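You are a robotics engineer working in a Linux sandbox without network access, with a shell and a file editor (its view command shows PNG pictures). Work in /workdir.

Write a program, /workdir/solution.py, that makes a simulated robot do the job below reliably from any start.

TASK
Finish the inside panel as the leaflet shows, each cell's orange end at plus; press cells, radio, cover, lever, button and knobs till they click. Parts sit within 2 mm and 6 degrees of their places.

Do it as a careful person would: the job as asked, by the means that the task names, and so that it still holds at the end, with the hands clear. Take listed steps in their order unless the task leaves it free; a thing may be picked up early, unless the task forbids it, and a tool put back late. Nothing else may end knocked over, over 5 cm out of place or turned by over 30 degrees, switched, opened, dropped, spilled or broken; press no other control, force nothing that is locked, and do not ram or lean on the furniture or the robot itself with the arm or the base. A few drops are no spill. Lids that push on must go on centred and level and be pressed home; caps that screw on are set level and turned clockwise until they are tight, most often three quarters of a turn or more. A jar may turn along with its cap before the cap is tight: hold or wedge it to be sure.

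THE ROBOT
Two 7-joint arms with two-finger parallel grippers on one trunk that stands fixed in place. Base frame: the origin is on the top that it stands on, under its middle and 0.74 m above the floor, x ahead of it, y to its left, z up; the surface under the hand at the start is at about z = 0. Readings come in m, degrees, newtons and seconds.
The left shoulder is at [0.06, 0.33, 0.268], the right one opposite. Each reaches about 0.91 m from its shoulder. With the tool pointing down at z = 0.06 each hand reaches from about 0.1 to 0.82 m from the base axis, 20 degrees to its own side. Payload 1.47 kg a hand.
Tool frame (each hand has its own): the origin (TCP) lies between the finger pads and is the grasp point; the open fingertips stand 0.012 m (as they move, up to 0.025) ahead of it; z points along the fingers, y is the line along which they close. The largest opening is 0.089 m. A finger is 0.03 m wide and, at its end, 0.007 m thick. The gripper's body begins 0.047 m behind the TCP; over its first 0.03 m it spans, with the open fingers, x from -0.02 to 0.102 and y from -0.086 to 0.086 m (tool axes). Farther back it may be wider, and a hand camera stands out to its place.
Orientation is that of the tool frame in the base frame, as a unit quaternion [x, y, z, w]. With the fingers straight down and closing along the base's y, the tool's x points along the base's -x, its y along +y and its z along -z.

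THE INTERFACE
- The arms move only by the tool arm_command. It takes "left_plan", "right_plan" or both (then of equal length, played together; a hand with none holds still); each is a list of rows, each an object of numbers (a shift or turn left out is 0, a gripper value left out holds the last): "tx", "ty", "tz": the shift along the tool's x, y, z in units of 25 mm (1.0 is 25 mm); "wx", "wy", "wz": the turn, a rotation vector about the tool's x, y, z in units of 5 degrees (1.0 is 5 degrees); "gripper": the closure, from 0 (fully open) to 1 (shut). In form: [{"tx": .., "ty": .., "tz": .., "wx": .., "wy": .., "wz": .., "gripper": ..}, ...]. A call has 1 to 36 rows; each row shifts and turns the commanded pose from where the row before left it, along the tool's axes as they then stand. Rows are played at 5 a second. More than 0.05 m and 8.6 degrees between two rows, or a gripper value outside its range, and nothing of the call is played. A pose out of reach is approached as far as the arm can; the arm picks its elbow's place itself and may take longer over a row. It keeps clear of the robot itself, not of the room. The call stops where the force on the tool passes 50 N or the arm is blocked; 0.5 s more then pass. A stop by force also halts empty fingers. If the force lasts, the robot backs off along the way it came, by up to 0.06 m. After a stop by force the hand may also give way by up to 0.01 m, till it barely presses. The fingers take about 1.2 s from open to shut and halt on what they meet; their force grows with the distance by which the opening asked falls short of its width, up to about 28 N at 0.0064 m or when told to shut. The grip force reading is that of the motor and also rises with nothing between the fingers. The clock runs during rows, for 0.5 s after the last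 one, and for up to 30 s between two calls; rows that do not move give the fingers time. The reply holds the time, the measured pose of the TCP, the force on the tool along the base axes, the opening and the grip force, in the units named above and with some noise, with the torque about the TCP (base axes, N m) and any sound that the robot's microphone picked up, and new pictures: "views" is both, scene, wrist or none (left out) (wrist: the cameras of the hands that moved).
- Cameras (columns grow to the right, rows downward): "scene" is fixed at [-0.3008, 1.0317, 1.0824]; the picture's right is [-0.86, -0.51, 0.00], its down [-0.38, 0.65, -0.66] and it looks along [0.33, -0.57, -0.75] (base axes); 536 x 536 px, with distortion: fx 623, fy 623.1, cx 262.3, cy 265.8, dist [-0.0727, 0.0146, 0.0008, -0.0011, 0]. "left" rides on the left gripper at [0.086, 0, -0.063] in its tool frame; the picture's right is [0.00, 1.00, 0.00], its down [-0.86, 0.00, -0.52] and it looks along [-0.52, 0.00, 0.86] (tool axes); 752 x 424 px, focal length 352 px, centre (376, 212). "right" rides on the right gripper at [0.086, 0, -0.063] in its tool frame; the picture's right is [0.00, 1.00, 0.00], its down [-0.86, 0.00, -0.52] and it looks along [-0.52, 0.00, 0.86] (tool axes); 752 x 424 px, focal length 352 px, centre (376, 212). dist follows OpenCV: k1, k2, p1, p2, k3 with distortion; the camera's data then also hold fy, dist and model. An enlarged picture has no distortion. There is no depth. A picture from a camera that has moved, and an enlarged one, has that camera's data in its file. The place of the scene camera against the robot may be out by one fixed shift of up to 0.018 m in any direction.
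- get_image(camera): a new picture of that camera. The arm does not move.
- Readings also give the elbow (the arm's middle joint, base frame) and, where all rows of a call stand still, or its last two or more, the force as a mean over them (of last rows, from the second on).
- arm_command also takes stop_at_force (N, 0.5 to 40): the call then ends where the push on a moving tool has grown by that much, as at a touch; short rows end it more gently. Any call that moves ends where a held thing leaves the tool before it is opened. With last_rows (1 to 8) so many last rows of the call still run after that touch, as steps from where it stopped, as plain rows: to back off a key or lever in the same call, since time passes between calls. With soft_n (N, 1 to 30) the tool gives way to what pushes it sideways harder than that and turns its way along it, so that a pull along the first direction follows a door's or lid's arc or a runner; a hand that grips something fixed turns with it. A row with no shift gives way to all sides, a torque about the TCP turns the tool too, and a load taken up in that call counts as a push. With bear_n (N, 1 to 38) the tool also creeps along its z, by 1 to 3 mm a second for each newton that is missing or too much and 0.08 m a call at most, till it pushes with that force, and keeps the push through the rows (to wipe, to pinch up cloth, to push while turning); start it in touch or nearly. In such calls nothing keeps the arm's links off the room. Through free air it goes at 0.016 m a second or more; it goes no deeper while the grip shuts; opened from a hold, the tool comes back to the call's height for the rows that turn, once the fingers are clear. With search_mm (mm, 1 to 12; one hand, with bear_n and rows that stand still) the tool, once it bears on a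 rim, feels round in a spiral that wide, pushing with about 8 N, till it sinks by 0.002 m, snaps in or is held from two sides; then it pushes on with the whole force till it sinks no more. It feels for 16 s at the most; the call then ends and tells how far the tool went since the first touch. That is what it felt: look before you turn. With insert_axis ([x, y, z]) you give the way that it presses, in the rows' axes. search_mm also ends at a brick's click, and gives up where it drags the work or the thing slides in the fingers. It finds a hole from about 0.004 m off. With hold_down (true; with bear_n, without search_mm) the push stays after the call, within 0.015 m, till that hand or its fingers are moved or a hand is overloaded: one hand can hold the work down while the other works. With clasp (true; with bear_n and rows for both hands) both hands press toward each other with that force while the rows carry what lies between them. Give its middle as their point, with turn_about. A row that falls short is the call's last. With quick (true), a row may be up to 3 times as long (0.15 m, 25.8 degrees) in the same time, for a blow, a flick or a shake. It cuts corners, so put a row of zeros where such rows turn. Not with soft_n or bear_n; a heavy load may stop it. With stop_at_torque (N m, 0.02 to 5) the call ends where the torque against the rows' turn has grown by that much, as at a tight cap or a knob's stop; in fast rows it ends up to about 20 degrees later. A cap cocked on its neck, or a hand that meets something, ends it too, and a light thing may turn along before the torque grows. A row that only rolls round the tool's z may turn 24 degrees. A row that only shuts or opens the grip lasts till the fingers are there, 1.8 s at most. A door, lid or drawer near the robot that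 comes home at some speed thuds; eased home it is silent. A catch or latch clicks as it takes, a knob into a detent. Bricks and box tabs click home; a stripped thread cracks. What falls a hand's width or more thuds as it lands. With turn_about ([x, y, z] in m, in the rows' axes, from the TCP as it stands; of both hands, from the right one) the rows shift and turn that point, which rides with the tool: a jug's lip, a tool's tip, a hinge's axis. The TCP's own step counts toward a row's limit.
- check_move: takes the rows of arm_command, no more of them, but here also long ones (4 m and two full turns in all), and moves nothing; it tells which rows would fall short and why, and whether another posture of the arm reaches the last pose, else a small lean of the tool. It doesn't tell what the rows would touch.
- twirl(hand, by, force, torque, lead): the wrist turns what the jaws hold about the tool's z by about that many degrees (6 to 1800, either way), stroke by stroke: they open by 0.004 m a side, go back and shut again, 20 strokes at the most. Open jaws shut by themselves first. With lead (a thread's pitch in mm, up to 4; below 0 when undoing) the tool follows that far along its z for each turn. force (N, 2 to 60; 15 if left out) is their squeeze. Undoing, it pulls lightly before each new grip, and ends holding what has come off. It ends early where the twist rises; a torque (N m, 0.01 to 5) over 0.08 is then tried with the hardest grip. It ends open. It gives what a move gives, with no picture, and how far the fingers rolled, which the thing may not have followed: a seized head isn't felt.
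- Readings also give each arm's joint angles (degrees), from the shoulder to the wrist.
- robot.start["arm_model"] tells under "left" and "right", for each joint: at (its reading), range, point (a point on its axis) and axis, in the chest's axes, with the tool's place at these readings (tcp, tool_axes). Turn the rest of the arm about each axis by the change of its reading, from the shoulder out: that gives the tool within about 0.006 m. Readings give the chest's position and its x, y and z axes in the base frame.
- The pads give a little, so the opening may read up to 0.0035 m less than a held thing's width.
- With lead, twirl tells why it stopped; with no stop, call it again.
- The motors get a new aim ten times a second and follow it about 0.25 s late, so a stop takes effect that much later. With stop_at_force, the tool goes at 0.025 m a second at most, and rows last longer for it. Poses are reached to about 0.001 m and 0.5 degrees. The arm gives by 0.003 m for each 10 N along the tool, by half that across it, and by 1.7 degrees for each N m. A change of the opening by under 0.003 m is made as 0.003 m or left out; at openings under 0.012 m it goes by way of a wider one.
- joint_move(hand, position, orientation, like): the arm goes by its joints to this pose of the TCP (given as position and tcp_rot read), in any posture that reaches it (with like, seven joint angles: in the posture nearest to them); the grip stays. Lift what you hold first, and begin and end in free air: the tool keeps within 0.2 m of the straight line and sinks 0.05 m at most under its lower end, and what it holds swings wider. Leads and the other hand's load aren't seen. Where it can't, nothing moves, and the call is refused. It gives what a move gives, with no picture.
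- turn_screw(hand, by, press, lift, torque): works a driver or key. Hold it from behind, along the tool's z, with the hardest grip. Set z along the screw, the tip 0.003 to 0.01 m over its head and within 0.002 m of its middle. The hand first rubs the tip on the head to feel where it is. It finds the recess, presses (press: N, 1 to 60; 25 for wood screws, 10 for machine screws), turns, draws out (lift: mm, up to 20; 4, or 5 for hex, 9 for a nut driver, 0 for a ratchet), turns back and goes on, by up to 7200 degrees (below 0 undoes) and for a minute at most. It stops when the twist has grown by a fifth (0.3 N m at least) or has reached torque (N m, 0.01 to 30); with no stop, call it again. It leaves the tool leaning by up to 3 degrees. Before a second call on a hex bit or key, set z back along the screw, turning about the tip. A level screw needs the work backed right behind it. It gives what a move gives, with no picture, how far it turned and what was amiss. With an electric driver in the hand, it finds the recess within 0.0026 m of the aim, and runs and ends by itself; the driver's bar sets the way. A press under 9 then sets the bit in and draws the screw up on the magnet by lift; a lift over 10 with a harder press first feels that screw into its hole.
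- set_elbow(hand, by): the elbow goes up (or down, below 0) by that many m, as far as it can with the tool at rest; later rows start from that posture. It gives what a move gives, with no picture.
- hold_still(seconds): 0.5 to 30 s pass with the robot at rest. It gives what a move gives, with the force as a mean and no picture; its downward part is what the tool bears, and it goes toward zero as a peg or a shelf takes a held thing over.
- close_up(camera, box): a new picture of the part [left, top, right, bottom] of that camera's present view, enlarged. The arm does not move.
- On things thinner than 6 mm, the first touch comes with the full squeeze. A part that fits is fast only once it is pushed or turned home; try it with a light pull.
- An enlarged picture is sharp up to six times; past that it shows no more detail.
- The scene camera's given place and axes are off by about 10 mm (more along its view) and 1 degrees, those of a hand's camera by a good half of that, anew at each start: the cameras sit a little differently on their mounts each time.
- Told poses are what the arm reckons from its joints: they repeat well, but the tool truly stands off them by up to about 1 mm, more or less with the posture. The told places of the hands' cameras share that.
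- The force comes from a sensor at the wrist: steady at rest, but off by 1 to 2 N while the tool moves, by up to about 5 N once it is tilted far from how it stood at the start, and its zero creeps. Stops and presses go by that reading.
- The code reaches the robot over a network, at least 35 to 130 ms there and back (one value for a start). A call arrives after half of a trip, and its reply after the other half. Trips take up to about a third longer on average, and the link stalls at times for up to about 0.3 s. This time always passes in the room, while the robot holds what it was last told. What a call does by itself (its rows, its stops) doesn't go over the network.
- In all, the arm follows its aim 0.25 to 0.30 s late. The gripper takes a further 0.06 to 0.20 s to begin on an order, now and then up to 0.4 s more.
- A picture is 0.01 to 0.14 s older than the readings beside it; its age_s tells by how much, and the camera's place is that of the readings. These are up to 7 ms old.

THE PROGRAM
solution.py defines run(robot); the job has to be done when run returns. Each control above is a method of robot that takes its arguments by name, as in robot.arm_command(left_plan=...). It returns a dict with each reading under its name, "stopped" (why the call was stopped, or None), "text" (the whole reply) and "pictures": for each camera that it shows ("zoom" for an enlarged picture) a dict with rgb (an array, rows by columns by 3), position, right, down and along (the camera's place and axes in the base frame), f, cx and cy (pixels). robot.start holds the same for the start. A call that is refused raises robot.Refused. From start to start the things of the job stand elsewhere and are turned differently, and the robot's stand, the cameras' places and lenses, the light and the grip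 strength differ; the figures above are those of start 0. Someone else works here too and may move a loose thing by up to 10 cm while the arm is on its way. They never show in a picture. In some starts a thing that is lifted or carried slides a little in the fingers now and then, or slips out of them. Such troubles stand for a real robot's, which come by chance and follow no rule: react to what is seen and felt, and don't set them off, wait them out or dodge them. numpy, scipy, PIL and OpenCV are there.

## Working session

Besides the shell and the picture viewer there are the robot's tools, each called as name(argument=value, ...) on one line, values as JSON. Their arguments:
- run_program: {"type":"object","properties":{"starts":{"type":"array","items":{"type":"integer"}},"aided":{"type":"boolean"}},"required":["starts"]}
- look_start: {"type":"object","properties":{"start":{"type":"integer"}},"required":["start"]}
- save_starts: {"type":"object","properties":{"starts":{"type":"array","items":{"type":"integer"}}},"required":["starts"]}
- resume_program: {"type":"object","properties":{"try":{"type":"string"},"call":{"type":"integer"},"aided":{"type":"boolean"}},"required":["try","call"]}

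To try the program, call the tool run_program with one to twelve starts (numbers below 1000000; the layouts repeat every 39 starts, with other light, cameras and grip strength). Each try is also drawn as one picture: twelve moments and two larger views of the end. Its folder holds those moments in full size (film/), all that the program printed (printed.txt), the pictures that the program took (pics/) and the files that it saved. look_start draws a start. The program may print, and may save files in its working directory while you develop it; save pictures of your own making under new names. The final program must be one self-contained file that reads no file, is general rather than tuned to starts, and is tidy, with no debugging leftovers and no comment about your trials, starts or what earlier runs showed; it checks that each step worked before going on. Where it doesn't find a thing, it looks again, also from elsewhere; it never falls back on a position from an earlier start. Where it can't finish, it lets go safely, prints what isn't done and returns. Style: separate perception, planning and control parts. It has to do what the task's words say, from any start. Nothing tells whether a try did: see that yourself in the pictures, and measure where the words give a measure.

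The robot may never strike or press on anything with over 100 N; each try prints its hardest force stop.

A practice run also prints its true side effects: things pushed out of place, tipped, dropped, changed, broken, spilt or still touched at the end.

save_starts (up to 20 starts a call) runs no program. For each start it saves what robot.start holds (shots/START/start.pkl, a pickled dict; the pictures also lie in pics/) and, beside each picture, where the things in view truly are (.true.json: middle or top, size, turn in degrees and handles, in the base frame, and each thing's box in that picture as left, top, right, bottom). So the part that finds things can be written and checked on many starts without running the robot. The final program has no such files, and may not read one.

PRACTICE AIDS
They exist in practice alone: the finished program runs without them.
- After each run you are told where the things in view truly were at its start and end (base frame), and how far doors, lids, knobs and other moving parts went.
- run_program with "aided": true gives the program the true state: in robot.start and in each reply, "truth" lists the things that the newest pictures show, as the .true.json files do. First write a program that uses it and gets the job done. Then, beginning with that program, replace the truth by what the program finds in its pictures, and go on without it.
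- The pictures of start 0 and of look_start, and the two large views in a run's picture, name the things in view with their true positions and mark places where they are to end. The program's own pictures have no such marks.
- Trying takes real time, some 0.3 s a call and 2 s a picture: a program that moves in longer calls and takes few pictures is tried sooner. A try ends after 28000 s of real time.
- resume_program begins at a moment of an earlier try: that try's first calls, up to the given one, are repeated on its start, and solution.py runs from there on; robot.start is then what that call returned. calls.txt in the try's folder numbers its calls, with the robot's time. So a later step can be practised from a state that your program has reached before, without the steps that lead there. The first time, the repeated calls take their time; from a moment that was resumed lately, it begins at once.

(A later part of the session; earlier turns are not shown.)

```bash
cd /workdir; cat src/a_geometry.py src/b1_hand.py src/b2_parts.py src/b3_arm.py src/b4_world.py
```

```text
"""Assembles the inside panel as its leaflet shows.

Lengths are in millimetres and angles in degrees; poses are 4 x 4 matrices.
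The parts of this file: geometry, models, perception, planning, control and the job.
"""
import contextlib
import copy
import functools
import itertools
from dataclasses import dataclass, field, replace

import cv2
import numpy as np
from scipy import ndimage
from scipy.sparse.csgraph import dijkstra
from scipy.spatial import ConvexHull
from scipy.spatial.transform import Rotation


# ======================================================================================
# Geometry
# ======================================================================================

X, Y, Z = np.eye(3)


def pose(position=(0, 0, 0), rotation=np.eye(3)):
    T = np.eye(4)
    T[:3, :3], T[:3, 3] = rotation, position
    return T


def shift(x=0.0, y=0.0, z=0.0):
    return pose((x, y, z))


def turn(axis, angle):
    return pose(rotation=Rotation.from_rotvec(np.asarray(axis) * angle, degrees=True).as_matrix())


def twist(six):
    """The pose for a shift and a rotation vector."""
    return pose(six[:3], Rotation.from_rotvec(six[3:], degrees=True).as_matrix())


def untwist(T):
    return np.r_[T[:3, 3], Rotation.from_matrix(T[:3, :3]).as_rotvec(degrees=True)]


inverse = np.linalg.inv


def carry(T, points):
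    """The points as one pose moves them, or as each of several poses does."""
    points = np.asarray(points, float)
    moved = points @ np.swapaxes(T[..., :3, :3], -1, -2)
    return moved + (T[..., :3, 3] if points.ndim == 1 else T[..., None, :3, 3])


def norm(v):
    return np.linalg.norm(v, axis=-1)


def unit(v):
    return v / np.maximum(norm(v), 1e-12)[..., None]


def apart(A, B):
    """Distance and angle between two poses."""
    six = untwist(inverse(A) @ B)
    return norm(six[:3]), norm(six[3:])


def tilt_of(direction):
    """Angle between a direction and straight up."""
    return np.degrees(np.arccos(np.clip(direction[..., 2], -1, 1)))


def rectangle(x, y, corner=0.0):
    """Outline of a rectangle about the origin, its corners rounded by the given radius."""
    if not corner:
        return np.array([[x, y], [-x, y], [-x, -y], [x, -y]]) / 2
    angles = np.radians([90 * k + a for k in range(4) for a in (0, 30, 60, 90)])
    centres = np.repeat(rectangle(x - 2 * corner, y - 2 * corner), 4, axis=0)
    return centres + corner * np.c_[np.cos(angles), np.sin(angles)]


def circle(diameter, sides=24):
    angles = np.arange(sides) * 2 * np.pi / sides
    return diameter / 2 * np.c_[np.cos(angles), np.sin(angles)]


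def at_height(outline, z):
    return np.c_[outline, np.full(len(outline), float(z))]


def loft(*layers):
    """Corners of the convex solid through the given (outline, height) layers."""
    return np.concatenate([at_height(outline, z) for outline, z in layers])


def slab(x, y, low, high, corner=0.0, top=0.0, bottom=0.0, at=(0, 0)):
    """A rectangular solid; top and bottom are the chamfers of its two ends."""
    def outline(inset):
        return rectangle(x - 2 * inset, y - 2 * inset, corner and max(corner - inset, 0.3)) + at
    return loft((outline(bottom), low), (outline(0), low + bottom), (outline(0), high - top), (outline(top), high))


def disc(diameter, low, high, top=0.0, bottom=0.0, sides=24):
    insets = (bottom, low), (0, low + bottom), (0, high - top), (top, high)
    return loft(*[(circle(diameter - 2 * inset, sides), z) for inset, z in insets])


def block(xs, ys, zs):
    return np.array(np.meshgrid(xs, ys, zs), float).reshape(3, -1).T


def lattice(low, high, pitch):
    """Points that fill a box, its faces included."""
    return block(*[np.linspace(a, b, int(np.ceil((b - a) / pitch)) + 1) for a, b in zip(low, high)])


class Solid:
    """A convex solid with its faces and edges."""

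    def __init__(self, corners):
        hull = ConvexHull(corners)
        self.corners = corners[hull.vertices]
        self.planes = np.unique(hull.equations.round(5), axis=0)
        self.edges = []
        for face, neighbours in enumerate(hull.neighbors):
            for k, other in enumerate(neighbours):
                one, two = hull.equations[face, :3], hull.equations[other, :3]
                if other > face and one @ two < 0.9995:
                    self.edges.append((*corners[np.delete(hull.simplices[face], k)], one, two))

    def hides(self, points, eye, skin=0.08):
        """Whether the solid stands between each point and the eye."""
        height = points @ self.planes[:, :3].T + self.planes[:, 3] + skin
        rate = (eye - points) @ self.planes[:, :3].T
        crossing = -height / np.where(np.abs(rate) < 1e-9, 1e-9, rate)
        enter = np.where(rate <= -1e-9, crossing, 0).max(axis=1)
        leave = np.where(rate > -1e-9, crossing, 1).min(axis=1)
        return enter < leave

    def distance(self, points):
        """A lower bound of the distance to the points, negative inside."""
        return (points @ self.planes[:, :3].T + self.planes[:, 3]).max(axis=-1)

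    def roof(self, T, places):
        """Height of the solid's top over each place (x, y) when it stands at T; nothing where it isn't."""
        planes = self.planes @ inverse(T)
        slope = np.where(np.abs(planes[:, 2]) < 1e-4, 1e-4, planes[:, 2])
        level = -(places @ planes[:, :2].T + planes[:, 3]) / slope
        top, bottom = level[..., slope > 0].min(axis=-1), level[..., slope < 0].max(axis=-1)
        return np.where(top >= bottom, top, 0.0)


class Shape:
    """Convex solids and outlines drawn on them, sampled into the edge points that a camera can see."""

    def __init__(self, solids, marks=(), spacing=1.0):
        self.solids, self.spacing = [Solid(corners) for corners in solids], spacing
        self.corners = np.concatenate([solid.corners for solid in self.solids])
        self.low, self.high = self.corners.min(axis=0), self.corners.max(axis=0)
        self.middle = (self.low + self.high) / 2
        self.radius = norm(self.corners - self.middle).max()
        edges = [(*edge, 0.0) for solid in self.solids for edge in solid.edges]
        for loop, facing in marks:
            edges += [(a, b, facing, facing, 1.5) for a, b in zip(loop, np.roll(loop, -1, axis=0))]
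        rows = []
        for a, b, one, two, lift in edges:
            count = int(norm(b - a) / spacing + 0.6)
            rows += [np.r_[a + (b - a) * (k + 0.5) / count, unit(b - a), one, two, lift] for k in range(count)]
        rows = np.array(rows)
        self.points, self.tangents, self.one, self.two, self.lift = np.split(rows, [3, 6, 9, 12], axis=1)
        self.crease = ((self.one * self.two).sum(axis=1) < 0.8) | (self.lift[:, 0] > 0)

    def hides(self, points, eye, skin=0.08):
        return np.any([solid.hides(points, eye, skin) for solid in self.solids], axis=0)

    def distance(self, points):
        return np.min([solid.distance(points) for solid in self.solids], axis=0)

    def seen_from(self, eye):
        """Indices of the edge points in sight, and which of them lie on the rim of their solid."""
        sight = unit(eye - self.points)
        one, two = (self.one * sight).sum(axis=1) > 0, (self.two * sight).sum(axis=1) > 0
        index = np.flatnonzero(np.where(self.crease, one | two, one ^ two))
        index = index[~self.hides(self.points[index] + self.lift[index] * self.one[index], eye)]
        return index, (one ^ two)[index]
# ======================================================================================
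# Models: the hand
# ======================================================================================

FULL_GAP = 88.8
CAMERA = pose((86.2, 0, -62.9), Rotation.from_euler('zy', (90, -31.05), degrees=True).as_matrix())
FOCAL, PICTURE = 351.5, np.array([752, 424])
DOWN = turn(Y, 180)


def tip_reach(gap):
    """How far the fingertips stand ahead of the TCP; the linkage swings them on a circle."""
    return np.sqrt(55.0 ** 2 - (gap / 2 - 9.0) ** 2) - 30.0


@functools.cache
def finger_shape(gap, ends_only=False):
    """Both fingers in the tool frame."""
    tip, solids = tip_reach(gap), []
    for side in (1, -1):
        for plate in (slab(32, 40, 2, 7, corner=4), slab(30, 38, 0, 2, corner=3)):
            solids.append(np.c_[plate[:, 0], side * (gap / 2 + plate[:, 2]), tip - 20 + plate[:, 1]])
        if not ends_only:
            solids.append(block((-8, 8), side * (gap / 2 + np.array([7, 13.5])), (tip - 50, tip - 7)))
            solids.append(block((-14, 14), side * (gap / 2 + np.array([2, 18])), (tip - 70, tip - 40)))
    return Shape(solids, spacing=0.7)


def hand_boxes(gap, opened):
    """Boxes (low, high) that hold the hand while it opens from one gap to another: the fingers, then the rest."""
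    inner, outer, tip = gap / 2, opened / 2, max(tip_reach(gap), tip_reach(opened))
    fingers = np.array([[(-16, inner, tip - 42), (16, outer + 7, tip - 1.2)],
                        [(-13.5, inner, tip - 3), (13.5, outer + 7, tip)],
                        [(-8, inner + 7, tip - 42), (8, outer + 13.5, tip - 6.5)]])
    links = np.array([[(-16, inner, -50), (16, outer + 20, tip - 40)], [(-10, 20, -92), (10, outer + 42, -44)]])
    body = np.array([[(-24, -50, -85), (26, 50, -47)], [(-38, -50, -160), (38, 50, -85)],
                     [(-58, -18, -122), (-38, 18, -84)], [(38, -8, -130), (80, 8, -85)],
                     [(73, -16, -102), (112, 16, -62)]])
    return [np.concatenate([boxes, np.sort(boxes * [1, -1, 1], axis=1), *more])
            for boxes, more in ((fingers, []), (links, [body]))]


@functools.cache
def hand_skin(gap, opened):
    """Points on the faces of the hand's boxes: those of the fingers, and those of the rest."""
    skins = []
    for boxes, pitch in zip(hand_boxes(gap, opened), (3.0, 12.0)):
        points = [(lattice(low, high, pitch), low, high) for low, high in boxes]
        skins.append(np.concatenate([p[((p == low) | (p == high)).any(axis=1)] for p, low, high in points]))
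    return skins


def box_distance(boxes, points):
    """Distance from the nearest of the points (..., n, 3) to the nearest box."""
    points = points[..., None, :]
    outside = np.maximum(np.maximum(boxes[:, 0] - points, points - boxes[:, 1]), 0)
    return np.sqrt((outside ** 2).sum(axis=-1).min(axis=(-1, -2)))
# ======================================================================================
# Models: the parts, the housing and the furniture
#
# A part's frame has its origin at the foot of the axis along which it goes in, and is parallel to the
# housing's frame once the part is home. That lies in the middle of the housing's top, y toward the knobs.
# ======================================================================================

# Tests on a view's colour: (blue over red, want of green, brightness), all in logarithms.
HUES = {
    'blue': lambda colour: colour[..., 0] > 0.45,
    'red': lambda colour: (colour[..., 0] < -0.6) & (colour[..., 1] > 0.45),
    'yellow': lambda colour: (colour[..., 0] < -0.6) & (colour[..., 1] < 0.45),
}


@dataclass
class Pinch:
    """Two opposite faces that the pads can take: a frame between them with its y across, and their half sizes."""
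    frame: np.ndarray
    width: float
    half: tuple
    cost: float = 0.0
    leans: tuple = tuple(range(0, 360, 15))     # the directions from which the fingers may come


def pinch(across, at, width, half, cost=0.0):
    lie = {'x': turn(Z, 90), 'y': np.eye(4), 'z': turn(X, 90)}[across]
    return [Pinch(shift(*at) @ lie, width, half, cost)]


def round_pinches(diameter, low, high, cost=0.0):
    return [Pinch(shift(z=(low + high) / 2) @ turn(Z, angle), diameter, (0, (high - low) / 2), cost)
            for angle in range(0, 180, 15)]


@dataclass
class Badge:
    """A mark that tells the ends of a part apart."""
    points: np.ndarray
    hue: str                    # None for print
    flip: np.ndarray            # turns the part end for end
    facing: np.ndarray          # the line along which it is seen best


@dataclass(eq=False)
class Kind:
    name: str
    shape: Shape
    pinches: list
    order: int                  # in how many positions about its axis it looks the same
    seats: list                 # where it ends in the housing's frame
    lead: float                 # how far above its seat it first meets its socket
    loose: tuple = (0,)         # how far above its seat the fingers may let it go
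    clicks: bool = True
    bite: float = 3.0           # how far the pads must reach onto its faces
    axis: np.ndarray = field(default_factory=lambda: Z)
    hue: str = None
    badge: Badge = None
    base: 'Kind' = None         # the part that forms its socket, where the housing doesn't

    @property
    def turns(self):
        return np.array([turn(self.axis, 360 * k / self.order) for k in range(self.order)])

    def upright(self, T):
        """The same pose with a part that can roll rolled until its z points highest."""
        return T @ turn(X, -np.degrees(np.arctan2(T[2, 1], T[2, 2]))) if self.axis is X else T

    def filling(self):
        points = lattice(self.shape.low + 0.3, self.shape.high - 0.3, max(1.2, self.shape.radius / 22))
        return points[self.shape.distance(points) < 0]


def mark(outline, z, at=(0, 0)):
    return at_height(outline + at, z), Z


def carrier_shape():
    solids = [slab(58, 90, 0, 3, bottom=0.8)] + [slab(3, 90, 2.8, 20.5, top=0.6, at=(x, 0)) for x in (27.5, -27.5)]
    solids += [slab(24, 3, 2.8, 8.5, top=0.7, at=(0, y + side)) for y in CELL_ROWS for side in (9, -9)]
    return Shape(solids, [mark(rectangle(3, 6.6), 3.3, (-16.5, y)) for y in CELL_ROWS], spacing=0.8)


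def knob_kind(name, blade, diameter, shoulder, y, hue=None):
    shape = Shape([slab(blade, 4, 0, 9.5, bottom=0.6), disc(diameter, 9, shoulder, top=1, bottom=0.8),
                   slab(diameter - 0.4, 8.2, shoulder - 0.5, 26, corner=2.2, top=1)], spacing=0.5)
    fin = (0, 0, (shoulder + 25) / 2), (25 - shoulder) / 2
    pinches = (pinch('y', fin[0], 8.2, (diameter / 2 - 2.5, fin[1]))
               + pinch('x', fin[0], diameter - 0.4, (2, fin[1]), cost=3)
               + pinch('y', (0, 0, 5), 4, (blade / 2, 4), cost=2) + pinch('x', (0, 0, 5), blade, (2, 4), cost=2)
               + round_pinches(diameter, 9.8, shoulder - 1, cost=2))
    return Kind(name, shape, pinches, 2, [shift(0, y, -9)], lead=9, loose=(0, 2), hue=hue)


CELL_ROWS = (32.25, 10.75, -10.75, -32.25)
POCKET, HUB = -110.0, 12.0
LYING = turn(Y, 90)

RADIO = Kind(
    'radio', Shape([slab(28, 10, 0, 25, bottom=0.8)], spacing=0.5),
    pinch('y', (0, 0, 13), 10, (14, 12)) + pinch('x', (0, 0, 13), 28, (5, 12), cost=0.5)
    + pinch('z', (0, 0, 12.5), 25, (13, 4.2), cost=1),
    2, [shift(0, -40, -15)], lead=15, loose=(0, 3), hue='blue',
    badge=Badge(lattice((-9, -2, 25.1), (9, 2, 25.1), 0.4), None, shift(z=25) @ turn(Y, 180), Z))
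CARRIER = Kind(
    'carrier', carrier_shape(),
    pinch('x', (0, 0, 10.5), 58, (45, 9.5))
    + pinch('x', (27.5, 0, 14), 3, (45, 6), cost=3) + pinch('x', (-27.5, 0, 14), 3, (45, 6), cost=3),
< truncated lines 358-379 >
...bottom=0.8)], spacing=0.5),
    pinch('x', (0, 0, 20), 8, (4, 19)) + pinch('y', (0, 0, 20), 8, (4, 19)),
    4, [shift(0, HUB, -15)], lead=23, loose=(0, 4), clicks=False, base=CASSETTE)
LEVER = Kind(
    'lever', Shape([disc(24, 0, 22.5, bottom=0.8), slab(35, 94, 22, 31, corner=5, top=1, bottom=1, at=(0, -25))],
                   [mark(circle(10.4, 12), 31), mark(circle(8.4, 12), 30)], spacing=0.7),
    pinch('x', (0, 0, 26.5), 35, (17, 3.5)) + pinch('x', (0, -42, 26.5), 35, (25, 3.5), cost=0.5)
    + pinch('z', (0, -44, 26.5), 9, (16.5, 27), cost=1) + round_pinches(24, 1, 22, cost=2),
    1, [shift(0, HUB, 8)], lead=17, base=SPINDLE)
BUTTON = Kind(
    'button', Shape([disc(8, 0, 7.5, bottom=0.7, sides=16), disc(21, 6.8, 14.5, top=1.5)], spacing=0.5),
    round_pinches(20.6, 7.2, 13) + round_pinches(8, 0.7, 6.8, cost=1) + pinch('z', (0, 0, 7.25), 14.5, (2.4, 2.4), cost=2),
    24, [shift(0, HUB, 32)], lead=7, base=LEVER)
RED_KNOB = knob_kind('privacy knob', 8, 23, 13, 115.5, 'red')
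BLACK_KNOB = knob_kind('thumb knob', 12, 27, 14, 68)

STEPS = (RADIO, CARRIER, CELL, COVER, CASSETTE, SPINDLE, LEVER, BUTTON, RED_KNOB, BLACK_KNOB)


def housing_shape():
    marks = [mark(circle(4.5, 12), 0.5, at) for at in ((26, -53.8), (-26, -53.8), (0, 157.5))]
    marks.append(mark(circle(5, 12), 0, (26, -18)))
    for wider, z in ((2, 0), (0, -1)):
        for across, along, y in ((58.4, 90.4, POCKET), (28.2, 10.2, -40), (12.3, 4.3, 68), (8.3, 4.3, 115.5)):
            marks.append(mark(rectangle(across + wider, along + wider), z, (0, y)))
        half = circle(32.9 + wider, 32)[1:16:2]
        notch = np.array([40.4 + wider, 6.4 + wider]) / 2
        half[[0, -1], 1] = notch[1]
        half = np.r_[[notch], half, [notch * [-1, 1]]]
        marks.append(mark(np.r_[half, -half], z, (0, HUB)))
    return Shape([slab(70, 335, -26, 0, corner=7.5, top=1, at=(0, -1))], marks, spacing=0.8)


HOUSING = housing_shape()
HOUSING_TOP = 35.0
POCKET_WALLS = Shape([block(xs, ys, (-26, 0)) for xs, ys in (
    ((-35, 35), (POCKET + 45.5, 166.5)), ((-35, 35), (-168.5, POCKET - 45.5)),
    ((-35, -29.5), (-168, 0)), ((29.5, 35), (-168, 0)))], spacing=50)
SUNKEN = shift(z=-0.7)      # walls that hide what lies in the housing must leave the chamfers of its sockets in sight
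FIXTURE = Shape([block((-59, 47), (-192, 192), (-35, -22)), block((-42, 42), (-175, 175), (-26, -10))], spacing=4)
HOLDER = (-35, 75, 5)       # where the spindle stands on the parts board
PARTS_BOARD = Shape([slab(140, 220, 0, 5, corner=6), slab(26, 26, 5, 18, at=HOLDER[:2]),
                     slab(22, 18, 5, 15, at=(-35, 15)), slab(22, 18, 5, 15, at=(-35, -45)),
                     slab(7.6, 7.6, 5, 20, at=(35, 73)), slab(20, 9, 5, 27, at=(35, 5)),
                     disc(16, 5, 13, sides=12) + (35, -88, 0)], spacing=2)
CELL_BOARD = Shape([slab(70, 190, 0, 5, corner=6, top=0.7)] + [slab(28, 3, 4.8, 10.5, top=0.8, at=(0, 48 * k + side))
                                                      for k in (-1.5, -0.5, 0.5, 1.5) for side in (9, -9)], spacing=2)
BOARDS, BOARD_TOP = (PARTS_BOARD, CELL_BOARD), 5.0
EASEL = Shape([np.r_[block((-96, 97), (-210, 210), (0, 3)), block((55, 97), (-210, 210), (265,))]], spacing=5)
MAST = Shape([disc(106, 0, 55), block((-140, 35), (-35, 35), (50, 90)), block((-140, 73), (-26, 26), (86, 103)),
              loft((circle(44, 8) + (-5, 0), 100), (circle(44, 8) + (-200, 0), 1000))], spacing=20)
ARM_FOOT = Shape([disc(130, 0, 12), disc(96, 0, 200), block((-95, -40), (-30, 30), (0, 55))], spacing=20)
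BEHIND = Shape([block((-700, -130), (-1000, 1000), (0, 330))], spacing=200)     # room that the cameras never see
AHEAD = Shape([block((360, 800), (-700, 700), (0, 268))], spacing=200)          # where the easel may stand
# ======================================================================================
# Models: the arms
# ======================================================================================

FOLDED = np.array([0, 0, 0, 180, 0, 0, 0.0])

# Chains of balls (x, y, z, radius) round each link of the folded arm, measured from its foot. The foot and the
# fingers also have the larger balls that the robot itself keeps free.
LINK_CHAINS = [
    [[(0, 0, 20, 48), (0, 0, 140, 48)], [(-50, 0, 35, 30), (-70, 0, 35, 28)], [(-24, 0, 82, 66), (14, 0, 85, 66)]],
    [[(0, 0, 170, 48), (0, 0, 268, 50), (0, 45, 268, 48)]],
    [[(0, 70, 268, 50), (0, 70, 385, 50), (0, 0, 385, 48)]],
    [[(0, 0, 420, 44), (0, 0, 480, 44), (52, 25, 561, 46), (52, -20, 561, 44)]],
    [[(52, -62, 561, 46), (130, -62, 525, 44), (130, -62, 425, 44), (130, 0, 425, 44)]],
    [[(130, 0, 385, 41), (130, 0, 218, 41)]],
    [[(130, 58, 218, 42), (206, 10, 210, 42), (206, 0, 150, 42)]],
]
# The same for the hand, in the tool frame.
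HAND_CHAINS = [
    [(0, 0, -140, 42), (2, 0, -85, 40)], [(2, -35, -72, 32), (2, 35, -72, 32)], [(-42, 0, -103, 28)],
    [(45, 0, -112, 22), (92, 0, -82, 29)],
]


def ball_chain(stations, pitch=24.0):
    stations = np.array(stations, float)
    runs = [np.linspace(a, b, int(norm(b[:3] - a[:3]) / pitch) + 2)[1:] for a, b in zip(stations, stations[1:])]
    return np.concatenate([stations[:1], *runs])


def hand_balls(gap):
    """Balls (x, y, z, radius) that cover the hand, in the tool frame."""
    out, tip = gap / 2, tip_reach(gap)
    fingers = [(x, side * (out + y), z, radius) for side in (1, -1) for x, y, z, radius in (
        (0, 0, tip - 14, 29), (0, 12, tip - 48, 21), (0, 22, -62, 24))]
    return np.concatenate([ball_chain(chain) for chain in HAND_CHAINS] + [fingers])


class Arm:
    """Forward and inverse kinematics for many postures at once."""

    def __init__(self, model, chest):
        self.limits = np.array(model['range'], float)
        self.zero = np.array(model['at'], float)
        self.points = carry(chest, np.array(model['point']) * 1000)
        self.axes = unit(np.array(model['axis']) @ chest[:3, :3].T)
        axes = Rotation.from_matrix(np.array(model['tool_axes']).T).as_matrix()
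        self.tool_at_zero = chest @ pose(np.array(model['tcp']) * 1000, axes)
        self.foot = self.points[0] * [1, 1, 0]
        self.sense = np.sign(self.axes[0, 2])
        unfold = [inverse(link) @ shift(*self.foot) for link in self.links(FOLDED[None])[0]]
        chains = [(k, ball_chain(chain)) for k, link in enumerate(LINK_CHAINS) for chain in link]
        self.link_of = np.concatenate([[k] * len(balls) for k, balls in chains])
        self.centres = np.concatenate([carry(unfold[k], balls[:, :3]) for k, balls in chains])
        self.radii = np.concatenate([balls[:, 3] for _, balls in chains])

    def links(self, postures):
        """How each link (the foot first) has moved from the reference posture: (n, 8, 4, 4)."""
        angles = np.radians(postures - self.zero)
        links = np.tile(np.eye(4), (len(postures), 8, 1, 1))
        for k, (axis, point) in enumerate(zip(self.axes, self.points)):
            cross = np.cross(np.eye(3), axis)
            sin, cos = np.sin(angles[:, k, None, None]), np.cos(angles[:, k, None, None])
            joint = links[:, k + 1]
            joint[:, :3, :3] += sin * cross + (1 - cos) * (cross @ cross)
            joint[:, :3, 3] = point - joint[:, :3, :3] @ point
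            links[:, k + 1] = links[:, k] @ joint
        return links

    def tool(self, postures):
        return (self.links(np.atleast_2d(postures))[:, 7] @ self.tool_at_zero).reshape(*np.shape(postures)[:-1], 4, 4)

    def balls(self, postures, on_tool):
        """Centres (n, m, 3), radii and link numbers of the balls round the arm and of those on its tool."""
        links = self.links(postures)
        link_of = np.r_[self.link_of, np.full(len(on_tool), 7)]
        centres = np.r_[self.centres, carry(self.tool_at_zero, on_tool[:, :3])]
        moved = links[:, link_of]
        centres = np.einsum('nmij,mj->nmi', moved[..., :3, :3], centres) + moved[..., :3, 3]
        return centres, np.r_[self.radii, on_tool[:, 3]], link_of

    def solve(self, targets, seeds, rounds=30, relax=0.3):
        """Postures near the seeds for the tool poses, relaxed toward an upright elbow, and whether they reach."""
        q = np.array(seeds, float)
        for count in range(rounds + 1):
            links = self.links(q)
            tools = links[:, 7] @ self.tool_at_zero
            spin = Rotation.from_matrix(targets[..., :3, :3] @ tools[:, :3, :3].transpose(0, 2, 1)).as_rotvec()
            error = np.c_[(targets[..., :3, 3] - tools[:, :3, 3]) / 300, spin]
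            if count == rounds:
                return q, (norm(error) < 0.004) & (self.slack(q) > 3)
            axes = np.einsum('nkij,kj->nki', links[:, :7, :3, :3], self.axes)
            points = np.einsum('nkij,kj->nki', links[:, :7, :3, :3], self.points) + links[:, :7, :3, 3]
            columns = np.concatenate([np.cross(axes, tools[:, None, :3, 3] - points) / 300, axes], axis=2)
            rows = columns.transpose(0, 2, 1)
            wish = 3 * (np.clip(q, self.limits[:, 0] + 20, self.limits[:, 1] - 20) - q) - q * [0, 0, 1, 0, 0, 0, 0]
            wish = np.radians(wish) * relax * (count < rounds - 5)
            effort = np.linalg.solve(rows @ columns + 0.002 * np.eye(6), error[..., None] - rows @ wish[..., None])
            step = np.degrees(wish + (columns @ effort)[..., 0])
            q += step * np.minimum(1, 25 / np.maximum(np.abs(step).max(axis=1, keepdims=True), 1e-9))
            q[:, ::2] = (q[:, ::2] + 180) % 360 - 180
            q[:, 1::2] = np.clip(q[:, 1::2], *self.limits[1::2].T)

    def slack(self, postures):
        """Angle left to the nearest joint limit."""
        return np.minimum(postures - self.limits[:, 0], self.limits[:, 1] - postures).min(axis=-1)
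# ======================================================================================
# Models: what is known of the table
# ======================================================================================

@dataclass(eq=False)
class Thing:
    shape: Shape
    pose: np.ndarray
    kind: Kind = None
    seat: np.ndarray = None     # its pose in the housing, once it is home
    leaning: bool = False

    @property
    def middle(self):
        return carry(self.pose, self.shape.middle)

    @property
    def solids(self):
        """What it takes up; the housing's pocket is free."""
        return (POCKET_WALLS if self.shape is HOUSING else self.shape).solids

    @property
    def corners(self):
        return carry(self.pose, self.shape.corners)


class Patch(Thing):
    """Something on the table that isn't yet known: its size, and the share of it that has each hue."""

    def __init__(self, T, size, hues):
        super().__init__(Shape([slab(*size, 0, 32)], spacing=10), T)
        self.size, self.hues = np.sort(size), hues
        self.suspect = None     # the kind of part that it is thought to be
        self.stray = False      # whether that part has fallen or been moved, so that it may lie anyhow
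        self.looks = []         # the directions from which it has been looked at
        self.toward = np.zeros(2)       # the line along which to look next
        self.views = []

    @classmethod
    def of(cls, kind, T, level=0.0):
        """The patch that a part at this pose would make."""
        place, size, angle = cv2.minAreaRect(carry(T, kind.shape.corners)[:, :2].astype(np.float32))
        patch = cls(shift(*place, level) @ turn(Z, angle), np.maximum(size, 25), {})
        patch.suspect = kind
        return patch

    def misfit(self, kind):
        """How unlikely it is to be a part of this kind."""
        if self.suspect:
            return -1.0 if kind is self.suspect else 9.0
        size = np.sort(kind.shape.high - kind.shape.low)[1:]
        return norm(np.log((self.size + 4) / (size + 4))) * 3 + sum(
            abs(min(share * 4, 1) - (hue == kind.hue)) for hue, share in self.hues.items())


@dataclass(eq=False)
class Load:
    """A part in the fingers, with its pose in the tool's frame."""
    kind: Kind
    in_tool: np.ndarray
    width: float
    sound: bool = True          # whether it is still held by the faces by which it was taken


class World:
    def __init__(self, start):
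        chest = pose(np.array(start['chest position']) * 1000, np.array(start['chest axes']).T)
        self.arms = {hand: Arm(start['arm_model'][hand], chest) for hand in ('left', 'right')}
        self.things = [Thing(MAST, np.eye(4))] + [Thing(ARM_FOOT, shift(*arm.foot)) for arm in self.arms.values()]
        self.table = None
        self.postures, self.gaps, self.loads = {}, {}, {hand: None for hand in self.arms}

    def besides(self, *things):
        return [thing for thing in self.things if thing not in things]

    def with_shape(self, shape):
        return next((thing for thing in self.things if thing.shape is shape), None)

    @property
    def housing(self):
        return self.with_shape(HOUSING)

    @property
    def patches(self):
        return [thing for thing in self.things if isinstance(thing, Patch)]

    @property
    def furniture(self):
        return [thing for thing in self.besides(*self.patches) if not thing.kind]

    def loose(self, *kinds):
        return [thing for thing in self.things if thing.kind in kinds and thing.seat is None]

    def home(self, *kinds):
        return [thing for thing in self.things if thing.kind in kinds and thing.seat is not None]

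    def free_seats(self, kind):
        return [seat for seat in kind.seats if all(apart(seat, thing.seat)[0] > 8 for thing in self.home(kind))]

    def level_at(self, places):
        """Height of the mat, board, fixture or housing at each place (x, y)."""
        return np.max([thing.shape.solids[0].roof(thing.pose, places) for thing in self.things
                       if thing.shape in (*BOARDS, FIXTURE, HOUSING)], axis=0, initial=0)

    def ground_under(self, points, slack=1.5):
        """Heights of the known things under each point, and at four places just beside it: (5, n)."""
        places = points[:, :2] + np.r_[[(0, 0)], circle(2 * slack, 4)][:, None]
        near = [thing for thing in self.besides(*self.patches) if thing.shape not in (MAST, ARM_FOOT, EASEL)
                and norm(points - thing.middle).min() < thing.shape.radius + 40]
        return np.max([np.zeros(places.shape[:2])] + [solid.roof(thing.pose, places) for thing in near
                                                      for solid in thing.solids], axis=0)

    def lose(self, kind, T):
        """Notes where a part was last known to be."""
        self.things.append(Patch.of(kind, T, self.level_at(carry(T, [kind.shape.middle])[:, :2]).item()))
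        self.things[-1].stray = True

    def place_housing(self, T):
        """Moves the housing with all that is fixed to it."""
        for thing in [self.housing, self.with_shape(FIXTURE)] + self.home(*STEPS):
            thing.pose = T if thing.seat is None else T @ thing.seat
```

```bash
cd /workdir; sed -n 108,132p src/b2_parts.py; cat src/d1_grips.py src/d2_room.py
```

```text
    pinch('x', (0, 0, 10.5), 58, (45, 9.5))
    + pinch('x', (27.5, 0, 14), 3, (45, 6), cost=3) + pinch('x', (-27.5, 0, 14), 3, (45, 6), cost=3),
    1, [shift(0, POCKET, -15)], lead=15, loose=(0, 2, 4), clicks=False,
    badge=Badge(np.concatenate([lattice((16, y - 2, 3.4), (20, y + 2, 3.4), 0.8) for y in CELL_ROWS]
                               + [lattice((26.8, -40, 20.7), (28.2, 40, 20.7), 1.4)]), 'red', turn(Z, 180), Y))
CELL = Kind(
    'cell', Shape([carry(LYING, solid) for solid in (disc(14.26, -25, 10, bottom=0.7), disc(14.26, 10, 24.1, top=0.7),
                                                     disc(5, 21, 25, sides=12))], spacing=0.6),
    [Pinch(turn(X, roll), 14.26, (23.5, 0), abs(roll) / 15, tuple(range(135, 226, 5))) for roll in (0, 15, -15, 30, -30)],
    24, [shift(0, POCKET + y, -4.9) for y in CELL_ROWS], lead=17, loose=(7, 9, 11, 13), bite=1.2, axis=X,
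    hue='yellow', base=CARRIER,
    badge=Badge(carry(LYING, disc(14.5, 13, 22, top=0.1, bottom=0.1)), 'yellow', turn(Z, 180), Y))
COVER = Kind(
    'cover', Shape([slab(66, 100, 0, 9, corner=5, top=1), slab(32, 12, 8.5, 17.7, corner=2, top=0.8)], spacing=0.8),
    pinch('y', (0, 0, 13), 12, (14, 4)) + pinch('x', (0, 0, 13), 32, (4, 4), cost=1)
    + pinch('x', (0, 0, 4), 66, (45, 4), cost=1),
    2, [shift(0, POCKET, 0)], lead=6)
CASSETTE = Kind(
    'cassette', Shape([disc(32, 0, 9.9, top=0.2, bottom=0.5), slab(40, 6, 0, 9.9), disc(22, 9.5, 18, top=1)],
                      [mark(rectangle(10.35, 10.35), 18), mark(rectangle(8.5, 8.5), 17)], spacing=0.5),
    round_pinches(22, 10, 17) + round_pinches(32, 0.5, 9.7, cost=1),
    2, [shift(0, HUB, -10)], lead=10, loose=(0, 3), clicks=False, hue='yellow')
SPINDLE = Kind(
    'spindle', Shape([slab(8, 8, 0, 40, top=0.8, bottom=0.8)], spacing=0.5),
    pinch('x', (0, 0, 20), 8, (4, 19)) + pinch('y', (0, 0, 20), 8, (4, 19)),
# ======================================================================================
# Planning: the ways to hold a part
# ======================================================================================

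@dataclass(eq=False)
class Grip:
    tool: np.ndarray            # the tool's pose in the part's frame
    width: float
    cost: float = 0.0


def grips_on(pinch, body, hub, bite):
    """Every way in which the pads cover enough of the pinch's faces while the hand stays off the body."""
    faces = lattice((-pinch.half[0], 0, -pinch.half[1]), (pinch.half[0], 0, pinch.half[1]), 1.5)
    body, hub = carry(inverse(pinch.frame), body), carry(inverse(pinch.frame), hub)
    beside = np.abs(body[:, 1]) - pinch.width / 2
    for angle in pinch.leans:
        lean = turn(Y, angle)
        face, solid = faces @ lean[:3, :3], body @ lean[:3, :3]
        side = np.abs(face[:, 0]).max() + 16
        asides = [sign * (side - inside) for inside in (7, 12, 20, 32) for sign in (1, -1) if side > inside + 4]
        for aside in [0.0] + asides:
            inset = 15 - np.abs(face[:, 0] - aside)
            under = np.abs(solid[:, 0] - aside) < 17
            in_plate, in_bar = under & (beside > 0.3) & (beside < 11), under & (beside > 7) & (beside < 18)
            deepest = min(solid[in_plate, 2].min(initial=99) - 0.8, solid[in_bar, 2].min(initial=99) + 5,
                          solid[:, 2].min() + 45)
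            if inset.max() < 2:
                continue
            first = face[inset >= 2, 2].min()
            for tip in np.unique(np.minimum(first + bite + np.array([0, 1.2, 2.5, 4, 6, 9, 13, 19]), deepest)):
                covered = np.minimum(inset + 1, tip - face[:, 2])
                patch = face[covered >= 0.25 * bite]
                if covered.max() < bite - 0.1 or (span := norm(np.ptp(patch, axis=0))) < 2:
                    continue
                arm = norm((patch.mean(axis=0) - hub @ lean[:3, :3])[[0, 2]])
                cost = 4 * bite / min(covered.max(), 3 * bite) + 8 / min(span, 20) + 0.06 * (arm + abs(aside))
                tool = pinch.frame @ lean @ shift(aside, 0, tip - tip_reach(pinch.width))
                yield Grip(tool, pinch.width, pinch.cost + cost)
                yield Grip(tool @ turn(Z, 180), pinch.width, pinch.cost + cost)


@functools.cache
def grips_of(kind):
    body = np.r_[kind.filling, kind.shape.points[::3]]
    hub = kind.axis * (kind.filling.mean(axis=0) @ kind.axis)
    grips = (grip for pinch in kind.pinches for grip in grips_on(pinch, body, hub, kind.bite))
    return sorted(grips, key=lambda grip: grip.cost)


def wider(width, by):
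    return min(width + by, FULL_GAP)


def side_by_side(giving, taking):
    """Whether a second hand can come and take the part with its grip, and the first one leave."""
    between = inverse(giving.tool) @ taking.tool
    givers = hand_boxes(giving.width, wider(giving.width, 8))
    fingers, rest = hand_skin(taking.width, wider(taking.width, 8))
    for step, backs in ((23, [(0, 0)]), (2, [(0, 0), (0, 15), (0, 40), (15, 0), (40, 0)])):
        for giver_back, taker_back in backs:
            T = shift(z=giver_back) @ between @ shift(z=-taker_back)
            near, far = carry(T, fingers[::step]), carry(T, rest[::step])
            if (box_distance(givers[0], near) < 3 or box_distance(givers[1], near) < 8
                    or box_distance(givers[0], far) < 8 or box_distance(givers[1], far) < 20):
                return False
    return True
# ======================================================================================
# Planning: free room for the hands and ways for the arms
# ======================================================================================

OTHER = {'left': 'right', 'right': 'left'}
SIDE = {'left': 1, 'right': -1}
JOINT_WEIGHTS = np.array([1, 1, 0.8, 0.8, 0.5, 0.5, 0.3])
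GUARD = np.array([0, 10, 32, 26, 26, 26, 26, 0])       # the room that the robot itself keeps round each link
TUCKS = ((-15, 140), (-30, 135), (-20, 115))            # shoulder and elbow angles that draw the hand in and up


class Relief:
    """The heights of the things on the table, one for each square millimetre."""
    CORNER, SIZE = np.array([-300, -1000]), np.array([1200, 2000])

    def __init__(self, things, finger_room):
        heights = np.zeros(self.SIZE, np.float32)
        for thing in things:
            for solid in thing.solids:
                cells = self.cell(carry(thing.pose, solid.corners))
                (x0, y0), (x1, y1) = cells.min(axis=0), cells.max(axis=0) + 1
                places = np.stack(np.mgrid[x0:x1, y0:y1], axis=-1) + self.CORNER
                heights[x0:x1, y0:y1] = np.maximum(heights[x0:x1, y0:y1], solid.roof(thing.pose, places))
        self.heights = heights
        self.for_fingers = cv2.dilate(heights, np.ones((2 * finger_room + 1,) * 2)) + 0.4
        self.for_body = cv2.dilate(heights, np.ones((13, 13))) + 6

    def cell(self, points):
        return np.clip((points[..., :2] - self.CORNER + 0.5).astype(int), 0, self.SIZE - 1)

    def over(self, heights, points):
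        """How far each point lies above the given heights."""
        cells = self.cell(points)
        return points[..., 2] - heights[cells[..., 0], cells[..., 1]]

    def admits(self, tool, gap, opened, back=60):
        """Whether the hand has room at this pose and on its straight way there."""
        fingers, rest = hand_skin(gap, opened)
        tools = np.array([tool @ shift(z=-way) for way in np.linspace(0, back, 1 if tool[2, 2] < -0.99 else 5)])
        return all(self.over(heights, carry(tools, points)).min() > 0 for heights, points in (
            (self.for_fingers, fingers[::17]), (self.for_body, rest), (self.for_fingers, fingers)))

    def may_admit(self, tools, gaps):
        """A quick first test of many tool poses by their fingertips alone."""
        tips = block((-13.5, 0, 13.5), (-1, 1), (1,)) * np.c_[np.ones(len(gaps)), gaps / 2 + 3, tip_reach(gaps)][:, None]
        return self.over(self.for_fingers, carry(tools, tips)).min(axis=-1) > 0


def hull_planes(thing):
    """The planes of a few simple convex hulls round a thing."""
    hulls = [thing.shape] if thing.kind else thing.shape.solids
    for hull in hulls:
        planes = getattr(hull, 'planes', ())
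        if not 0 < len(planes) <= 10:
            planes = np.c_[np.r_[np.eye(3), -np.eye(3)], np.r_[-hull.corners.max(axis=0), hull.corners.min(axis=0)]]
        yield planes @ inverse(thing.pose)


def load_balls(kind, in_tool):
    """Balls round a part in the fingers."""
    centres = carry(in_tool, lattice(kind.shape.low + 3, kind.shape.high - 3, 25))
    return np.c_[centres, np.full(len(centres), 7)]


class Space:
    """The room of one arm among the things on the table, for one or more postures of the other arm."""

    def __init__(self, arm, on_tool, things, others):
        self.arm, self.on_tool = arm, on_tool
        self.other_centres, radii, links = others
        self.other_radii = radii + GUARD[links]
        things = [thing for thing in things if thing.shape is not ARM_FOOT] + [Thing(BEHIND, np.eye(4))]
        hulls = [planes for thing in things for planes in hull_planes(thing)]
        self.planes = np.concatenate(hulls).astype(np.float32)
        self.firsts = np.cumsum([0] + [len(planes) for planes in hulls[:-1]])

    def clearance(self, postures, hand_too=True):
        """The least free distance for each posture of the other arm and of this; the hand may be left to a relief."""
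        centres, radii, links = self.arm.balls(postures, self.on_tool)
        centres = centres.astype(np.float32)
        moving, hand = (links >= 2) & (hand_too | (links < 7)), links == 7
        heights = centres[:, moving] @ self.planes[:, :3].T + self.planes[:, 3]
        world = np.minimum(np.maximum.reduceat(heights, self.firsts, axis=2).min(axis=2), centres[:, moving, 2])
        least = (world - radii[moving]).min(axis=1)
        for inner, outer, guard in ((links <= 1, links >= 5, 0), (links <= 2, hand, 1), (np.isin(links, (3, 4)), hand, 0)):
            guarded = (radii + guard * GUARD[links])[inner]
            least = np.minimum(least, ball_gap(centres[:, inner], guarded, centres[:, outer], radii[outer]))
        return np.minimum(least, [ball_gap(centres, radii, other[None], self.other_radii) for other in self.other_centres])

    def postures(self, tools):
        """For each tool pose a few postures, shape (n, k, 7), and whether they reach it."""
        arm, tools = self.arm, np.asarray(tools)
        wrists = tools[:, :3, 3] - 200 * tools[:, :3, 2] - arm.foot
        bearing = np.degrees(np.arctan2(wrists[:, 1], wrists[:, 0])) * arm.sense
        styles = np.array([(0, 10, 0, 120, 0, 70, 0), (0, 10, 0, 120, 100, 80, 0), (0, 10, 0, 120, -100, 80, 0),
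                           (50, 20, -50, 140, 0, 60, 0), (-50, 20, 50, 140, 0, 60, 0),
                           (20, -20, -20, 150, 150, -60, 0), (-20, -20, 20, 150, -150, -60, 0)])
        seeds = (styles + bearing[:, None, None] * np.eye(7)[0]).reshape(-1, 7)
        targets = np.repeat(tools, len(styles), axis=0)
        turned = arm.tool(seeds)[:, :3, :3].transpose(0, 2, 1) @ targets[:, :3, :3]
        roll = np.arctan2(turned[:, 1, 0] - turned[:, 0, 1], turned[:, 0, 0] + turned[:, 1, 1])
        seeds[:, 6] = np.degrees(roll) * arm.sense
        postures, reached = arm.solve(targets, seeds)
        return postures.reshape(len(tools), -1, 7), reached.reshape(len(tools), -1)

    def strain(self, postures):
        """How far a posture is from an easy one."""
        return (np.abs(postures[..., 2]) / 60 + np.abs(postures[..., 4]) / 120 + np.clip(25 - postures[..., 5], 0, 40) / 7
                + np.maximum(0, 22 - self.arm.slack(postures)) / 8 + np.maximum(0, 45 - postures[..., 3]) / 15)

    def stands(self, ways, hand_too=False):
        """For each list of tool poses: the postures along it, their cost (infinite where none do), and which
        of the other arm's postures suits them best."""
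        ways = np.asarray(ways)
        postures, usable = self.postures(ways[:, 0])
        which = np.nonzero(usable)[0]
        paths, costs, rests = np.zeros((*ways.shape[:2], 7)), np.full(len(ways), np.inf), np.zeros(len(ways), int)
        if not len(which):
            return paths, costs, rests
        steps, least = [postures[usable]], np.full((len(self.other_centres), len(which)), np.inf)
        for k in range(ways.shape[1]):
            if k:
                step, reached = self.arm.solve(ways[which, k], steps[-1], rounds=10, relax=0)
                least[:, ~reached | (np.abs(step - steps[0]).max(axis=1) > 45)] = 0
                steps.append(step)
            least = np.minimum(least, self.clearance(steps[-1], hand_too))
        steps = np.stack(steps, axis=1)
        tight = np.where(least > 6, np.maximum(0, 30 - least) / 8 + np.arange(len(least))[:, None] / 4, np.inf)
        cost = self.strain(steps).max(axis=1) + tight.min(axis=0)
        for k in np.flatnonzero(cost < np.inf):
            if cost[k] < costs[which[k]]:
                paths[which[k]], costs[which[k]], rests[which[k]] = steps[k], cost[k], tight[:, k].argmin()
        return paths, costs, rests

    def route(self, start, goal, margin=25.0):
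        """Postures to pass, by straight lines in the joints, from start to goal; None if no way is found."""
        ends = np.array([start, goal])
        at_ends = self.clearance(ends)[0]

        def free(postures):
            away = np.abs(postures[:, None] - ends) @ JOINT_WEIGHTS
            return self.clearance(postures)[0] > np.minimum(margin, (at_ends - 2 + away / 2).min(axis=1))

        def open_line(a, b):
            line = np.linspace(a, b, int(np.abs(b - a) @ JOINT_WEIGHTS / 2) + 3)
            places = self.arm.tool(line)[:, :3, 3]
            chord = np.linspace(places[0], places[-1], len(line))
            plain = norm(places - chord).max() < 150 and places[:, 2].min() > places[[0, -1], 2].min() - 35
            return plain and free(line[::6]).all() and free(line).all()

        if open_line(start, goal):
            return [goal]
        random = np.random.default_rng(0)
        shares = np.clip(random.uniform(-0.3, 1.3, (400, 1)), 0, 1)
        scatter = random.uniform(0, 1, (400, 1)) ** 2 * random.normal((0, -25, 0, -15, 0, 15, 0), 30, (400, 7))
        raised, _ = self.arm.solve(np.array([shift(z=z) @ tool for z in (50, 120, 220) for tool in self.arm.tool(ends)]),
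                                   np.tile(ends, (3, 1)), relax=0)
        tucked = [(swing, shoulder, 0, elbow, 0, 180 - shoulder - elbow, roll) for shoulder, elbow in TUCKS
                  for swing, *_, roll in np.linspace(start, goal, 5)]
        nodes = np.r_[raised, (raised[::2] + raised[1::2]) / 2, tucked, start + shares * (goal - start) + scatter]
        nodes = np.r_[ends, nodes[free(nodes) & (self.arm.slack(nodes) > 4) & (nodes[:, 5] > min(15, *ends[:, 5]) - 1)]]
        lengths, checked = norm((nodes[:, None] - nodes) * JOINT_WEIGHTS) ** 1.1 + 25, set()
        for _ in range(400):
            before = dijkstra(lengths, indices=0, return_predecessors=True)[1]
            path = [1]
            while path[0] > 0:
                path.insert(0, before[path[0]])
            if path[0] < 0:
                break
            for a, b in zip(path, path[1:]):
                if (a, b) not in checked and not open_line(nodes[a], nodes[b]):
                    lengths[a, b] = lengths[b, a] = 0
                    lengths[:, [a, b]] *= 1.05
                    break
                checked.add((a, b))
            else:
                return list(nodes[path[1:]])
        return self.route(start, goal, margin / 2) if margin > 15 else None


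def ball_gap(centres, radii, others, other_radii):
    """The least distance between two sets of balls, for each of n pairs of sets."""
    squares = ((centres ** 2).sum(axis=2)[..., None] + (others ** 2).sum(axis=2)[:, None]
               - 2 * centres @ others.transpose(0, 2, 1))
    return (np.sqrt(np.maximum(squares, 0)) - radii[:, None] - other_radii).min(axis=(1, 2))
```

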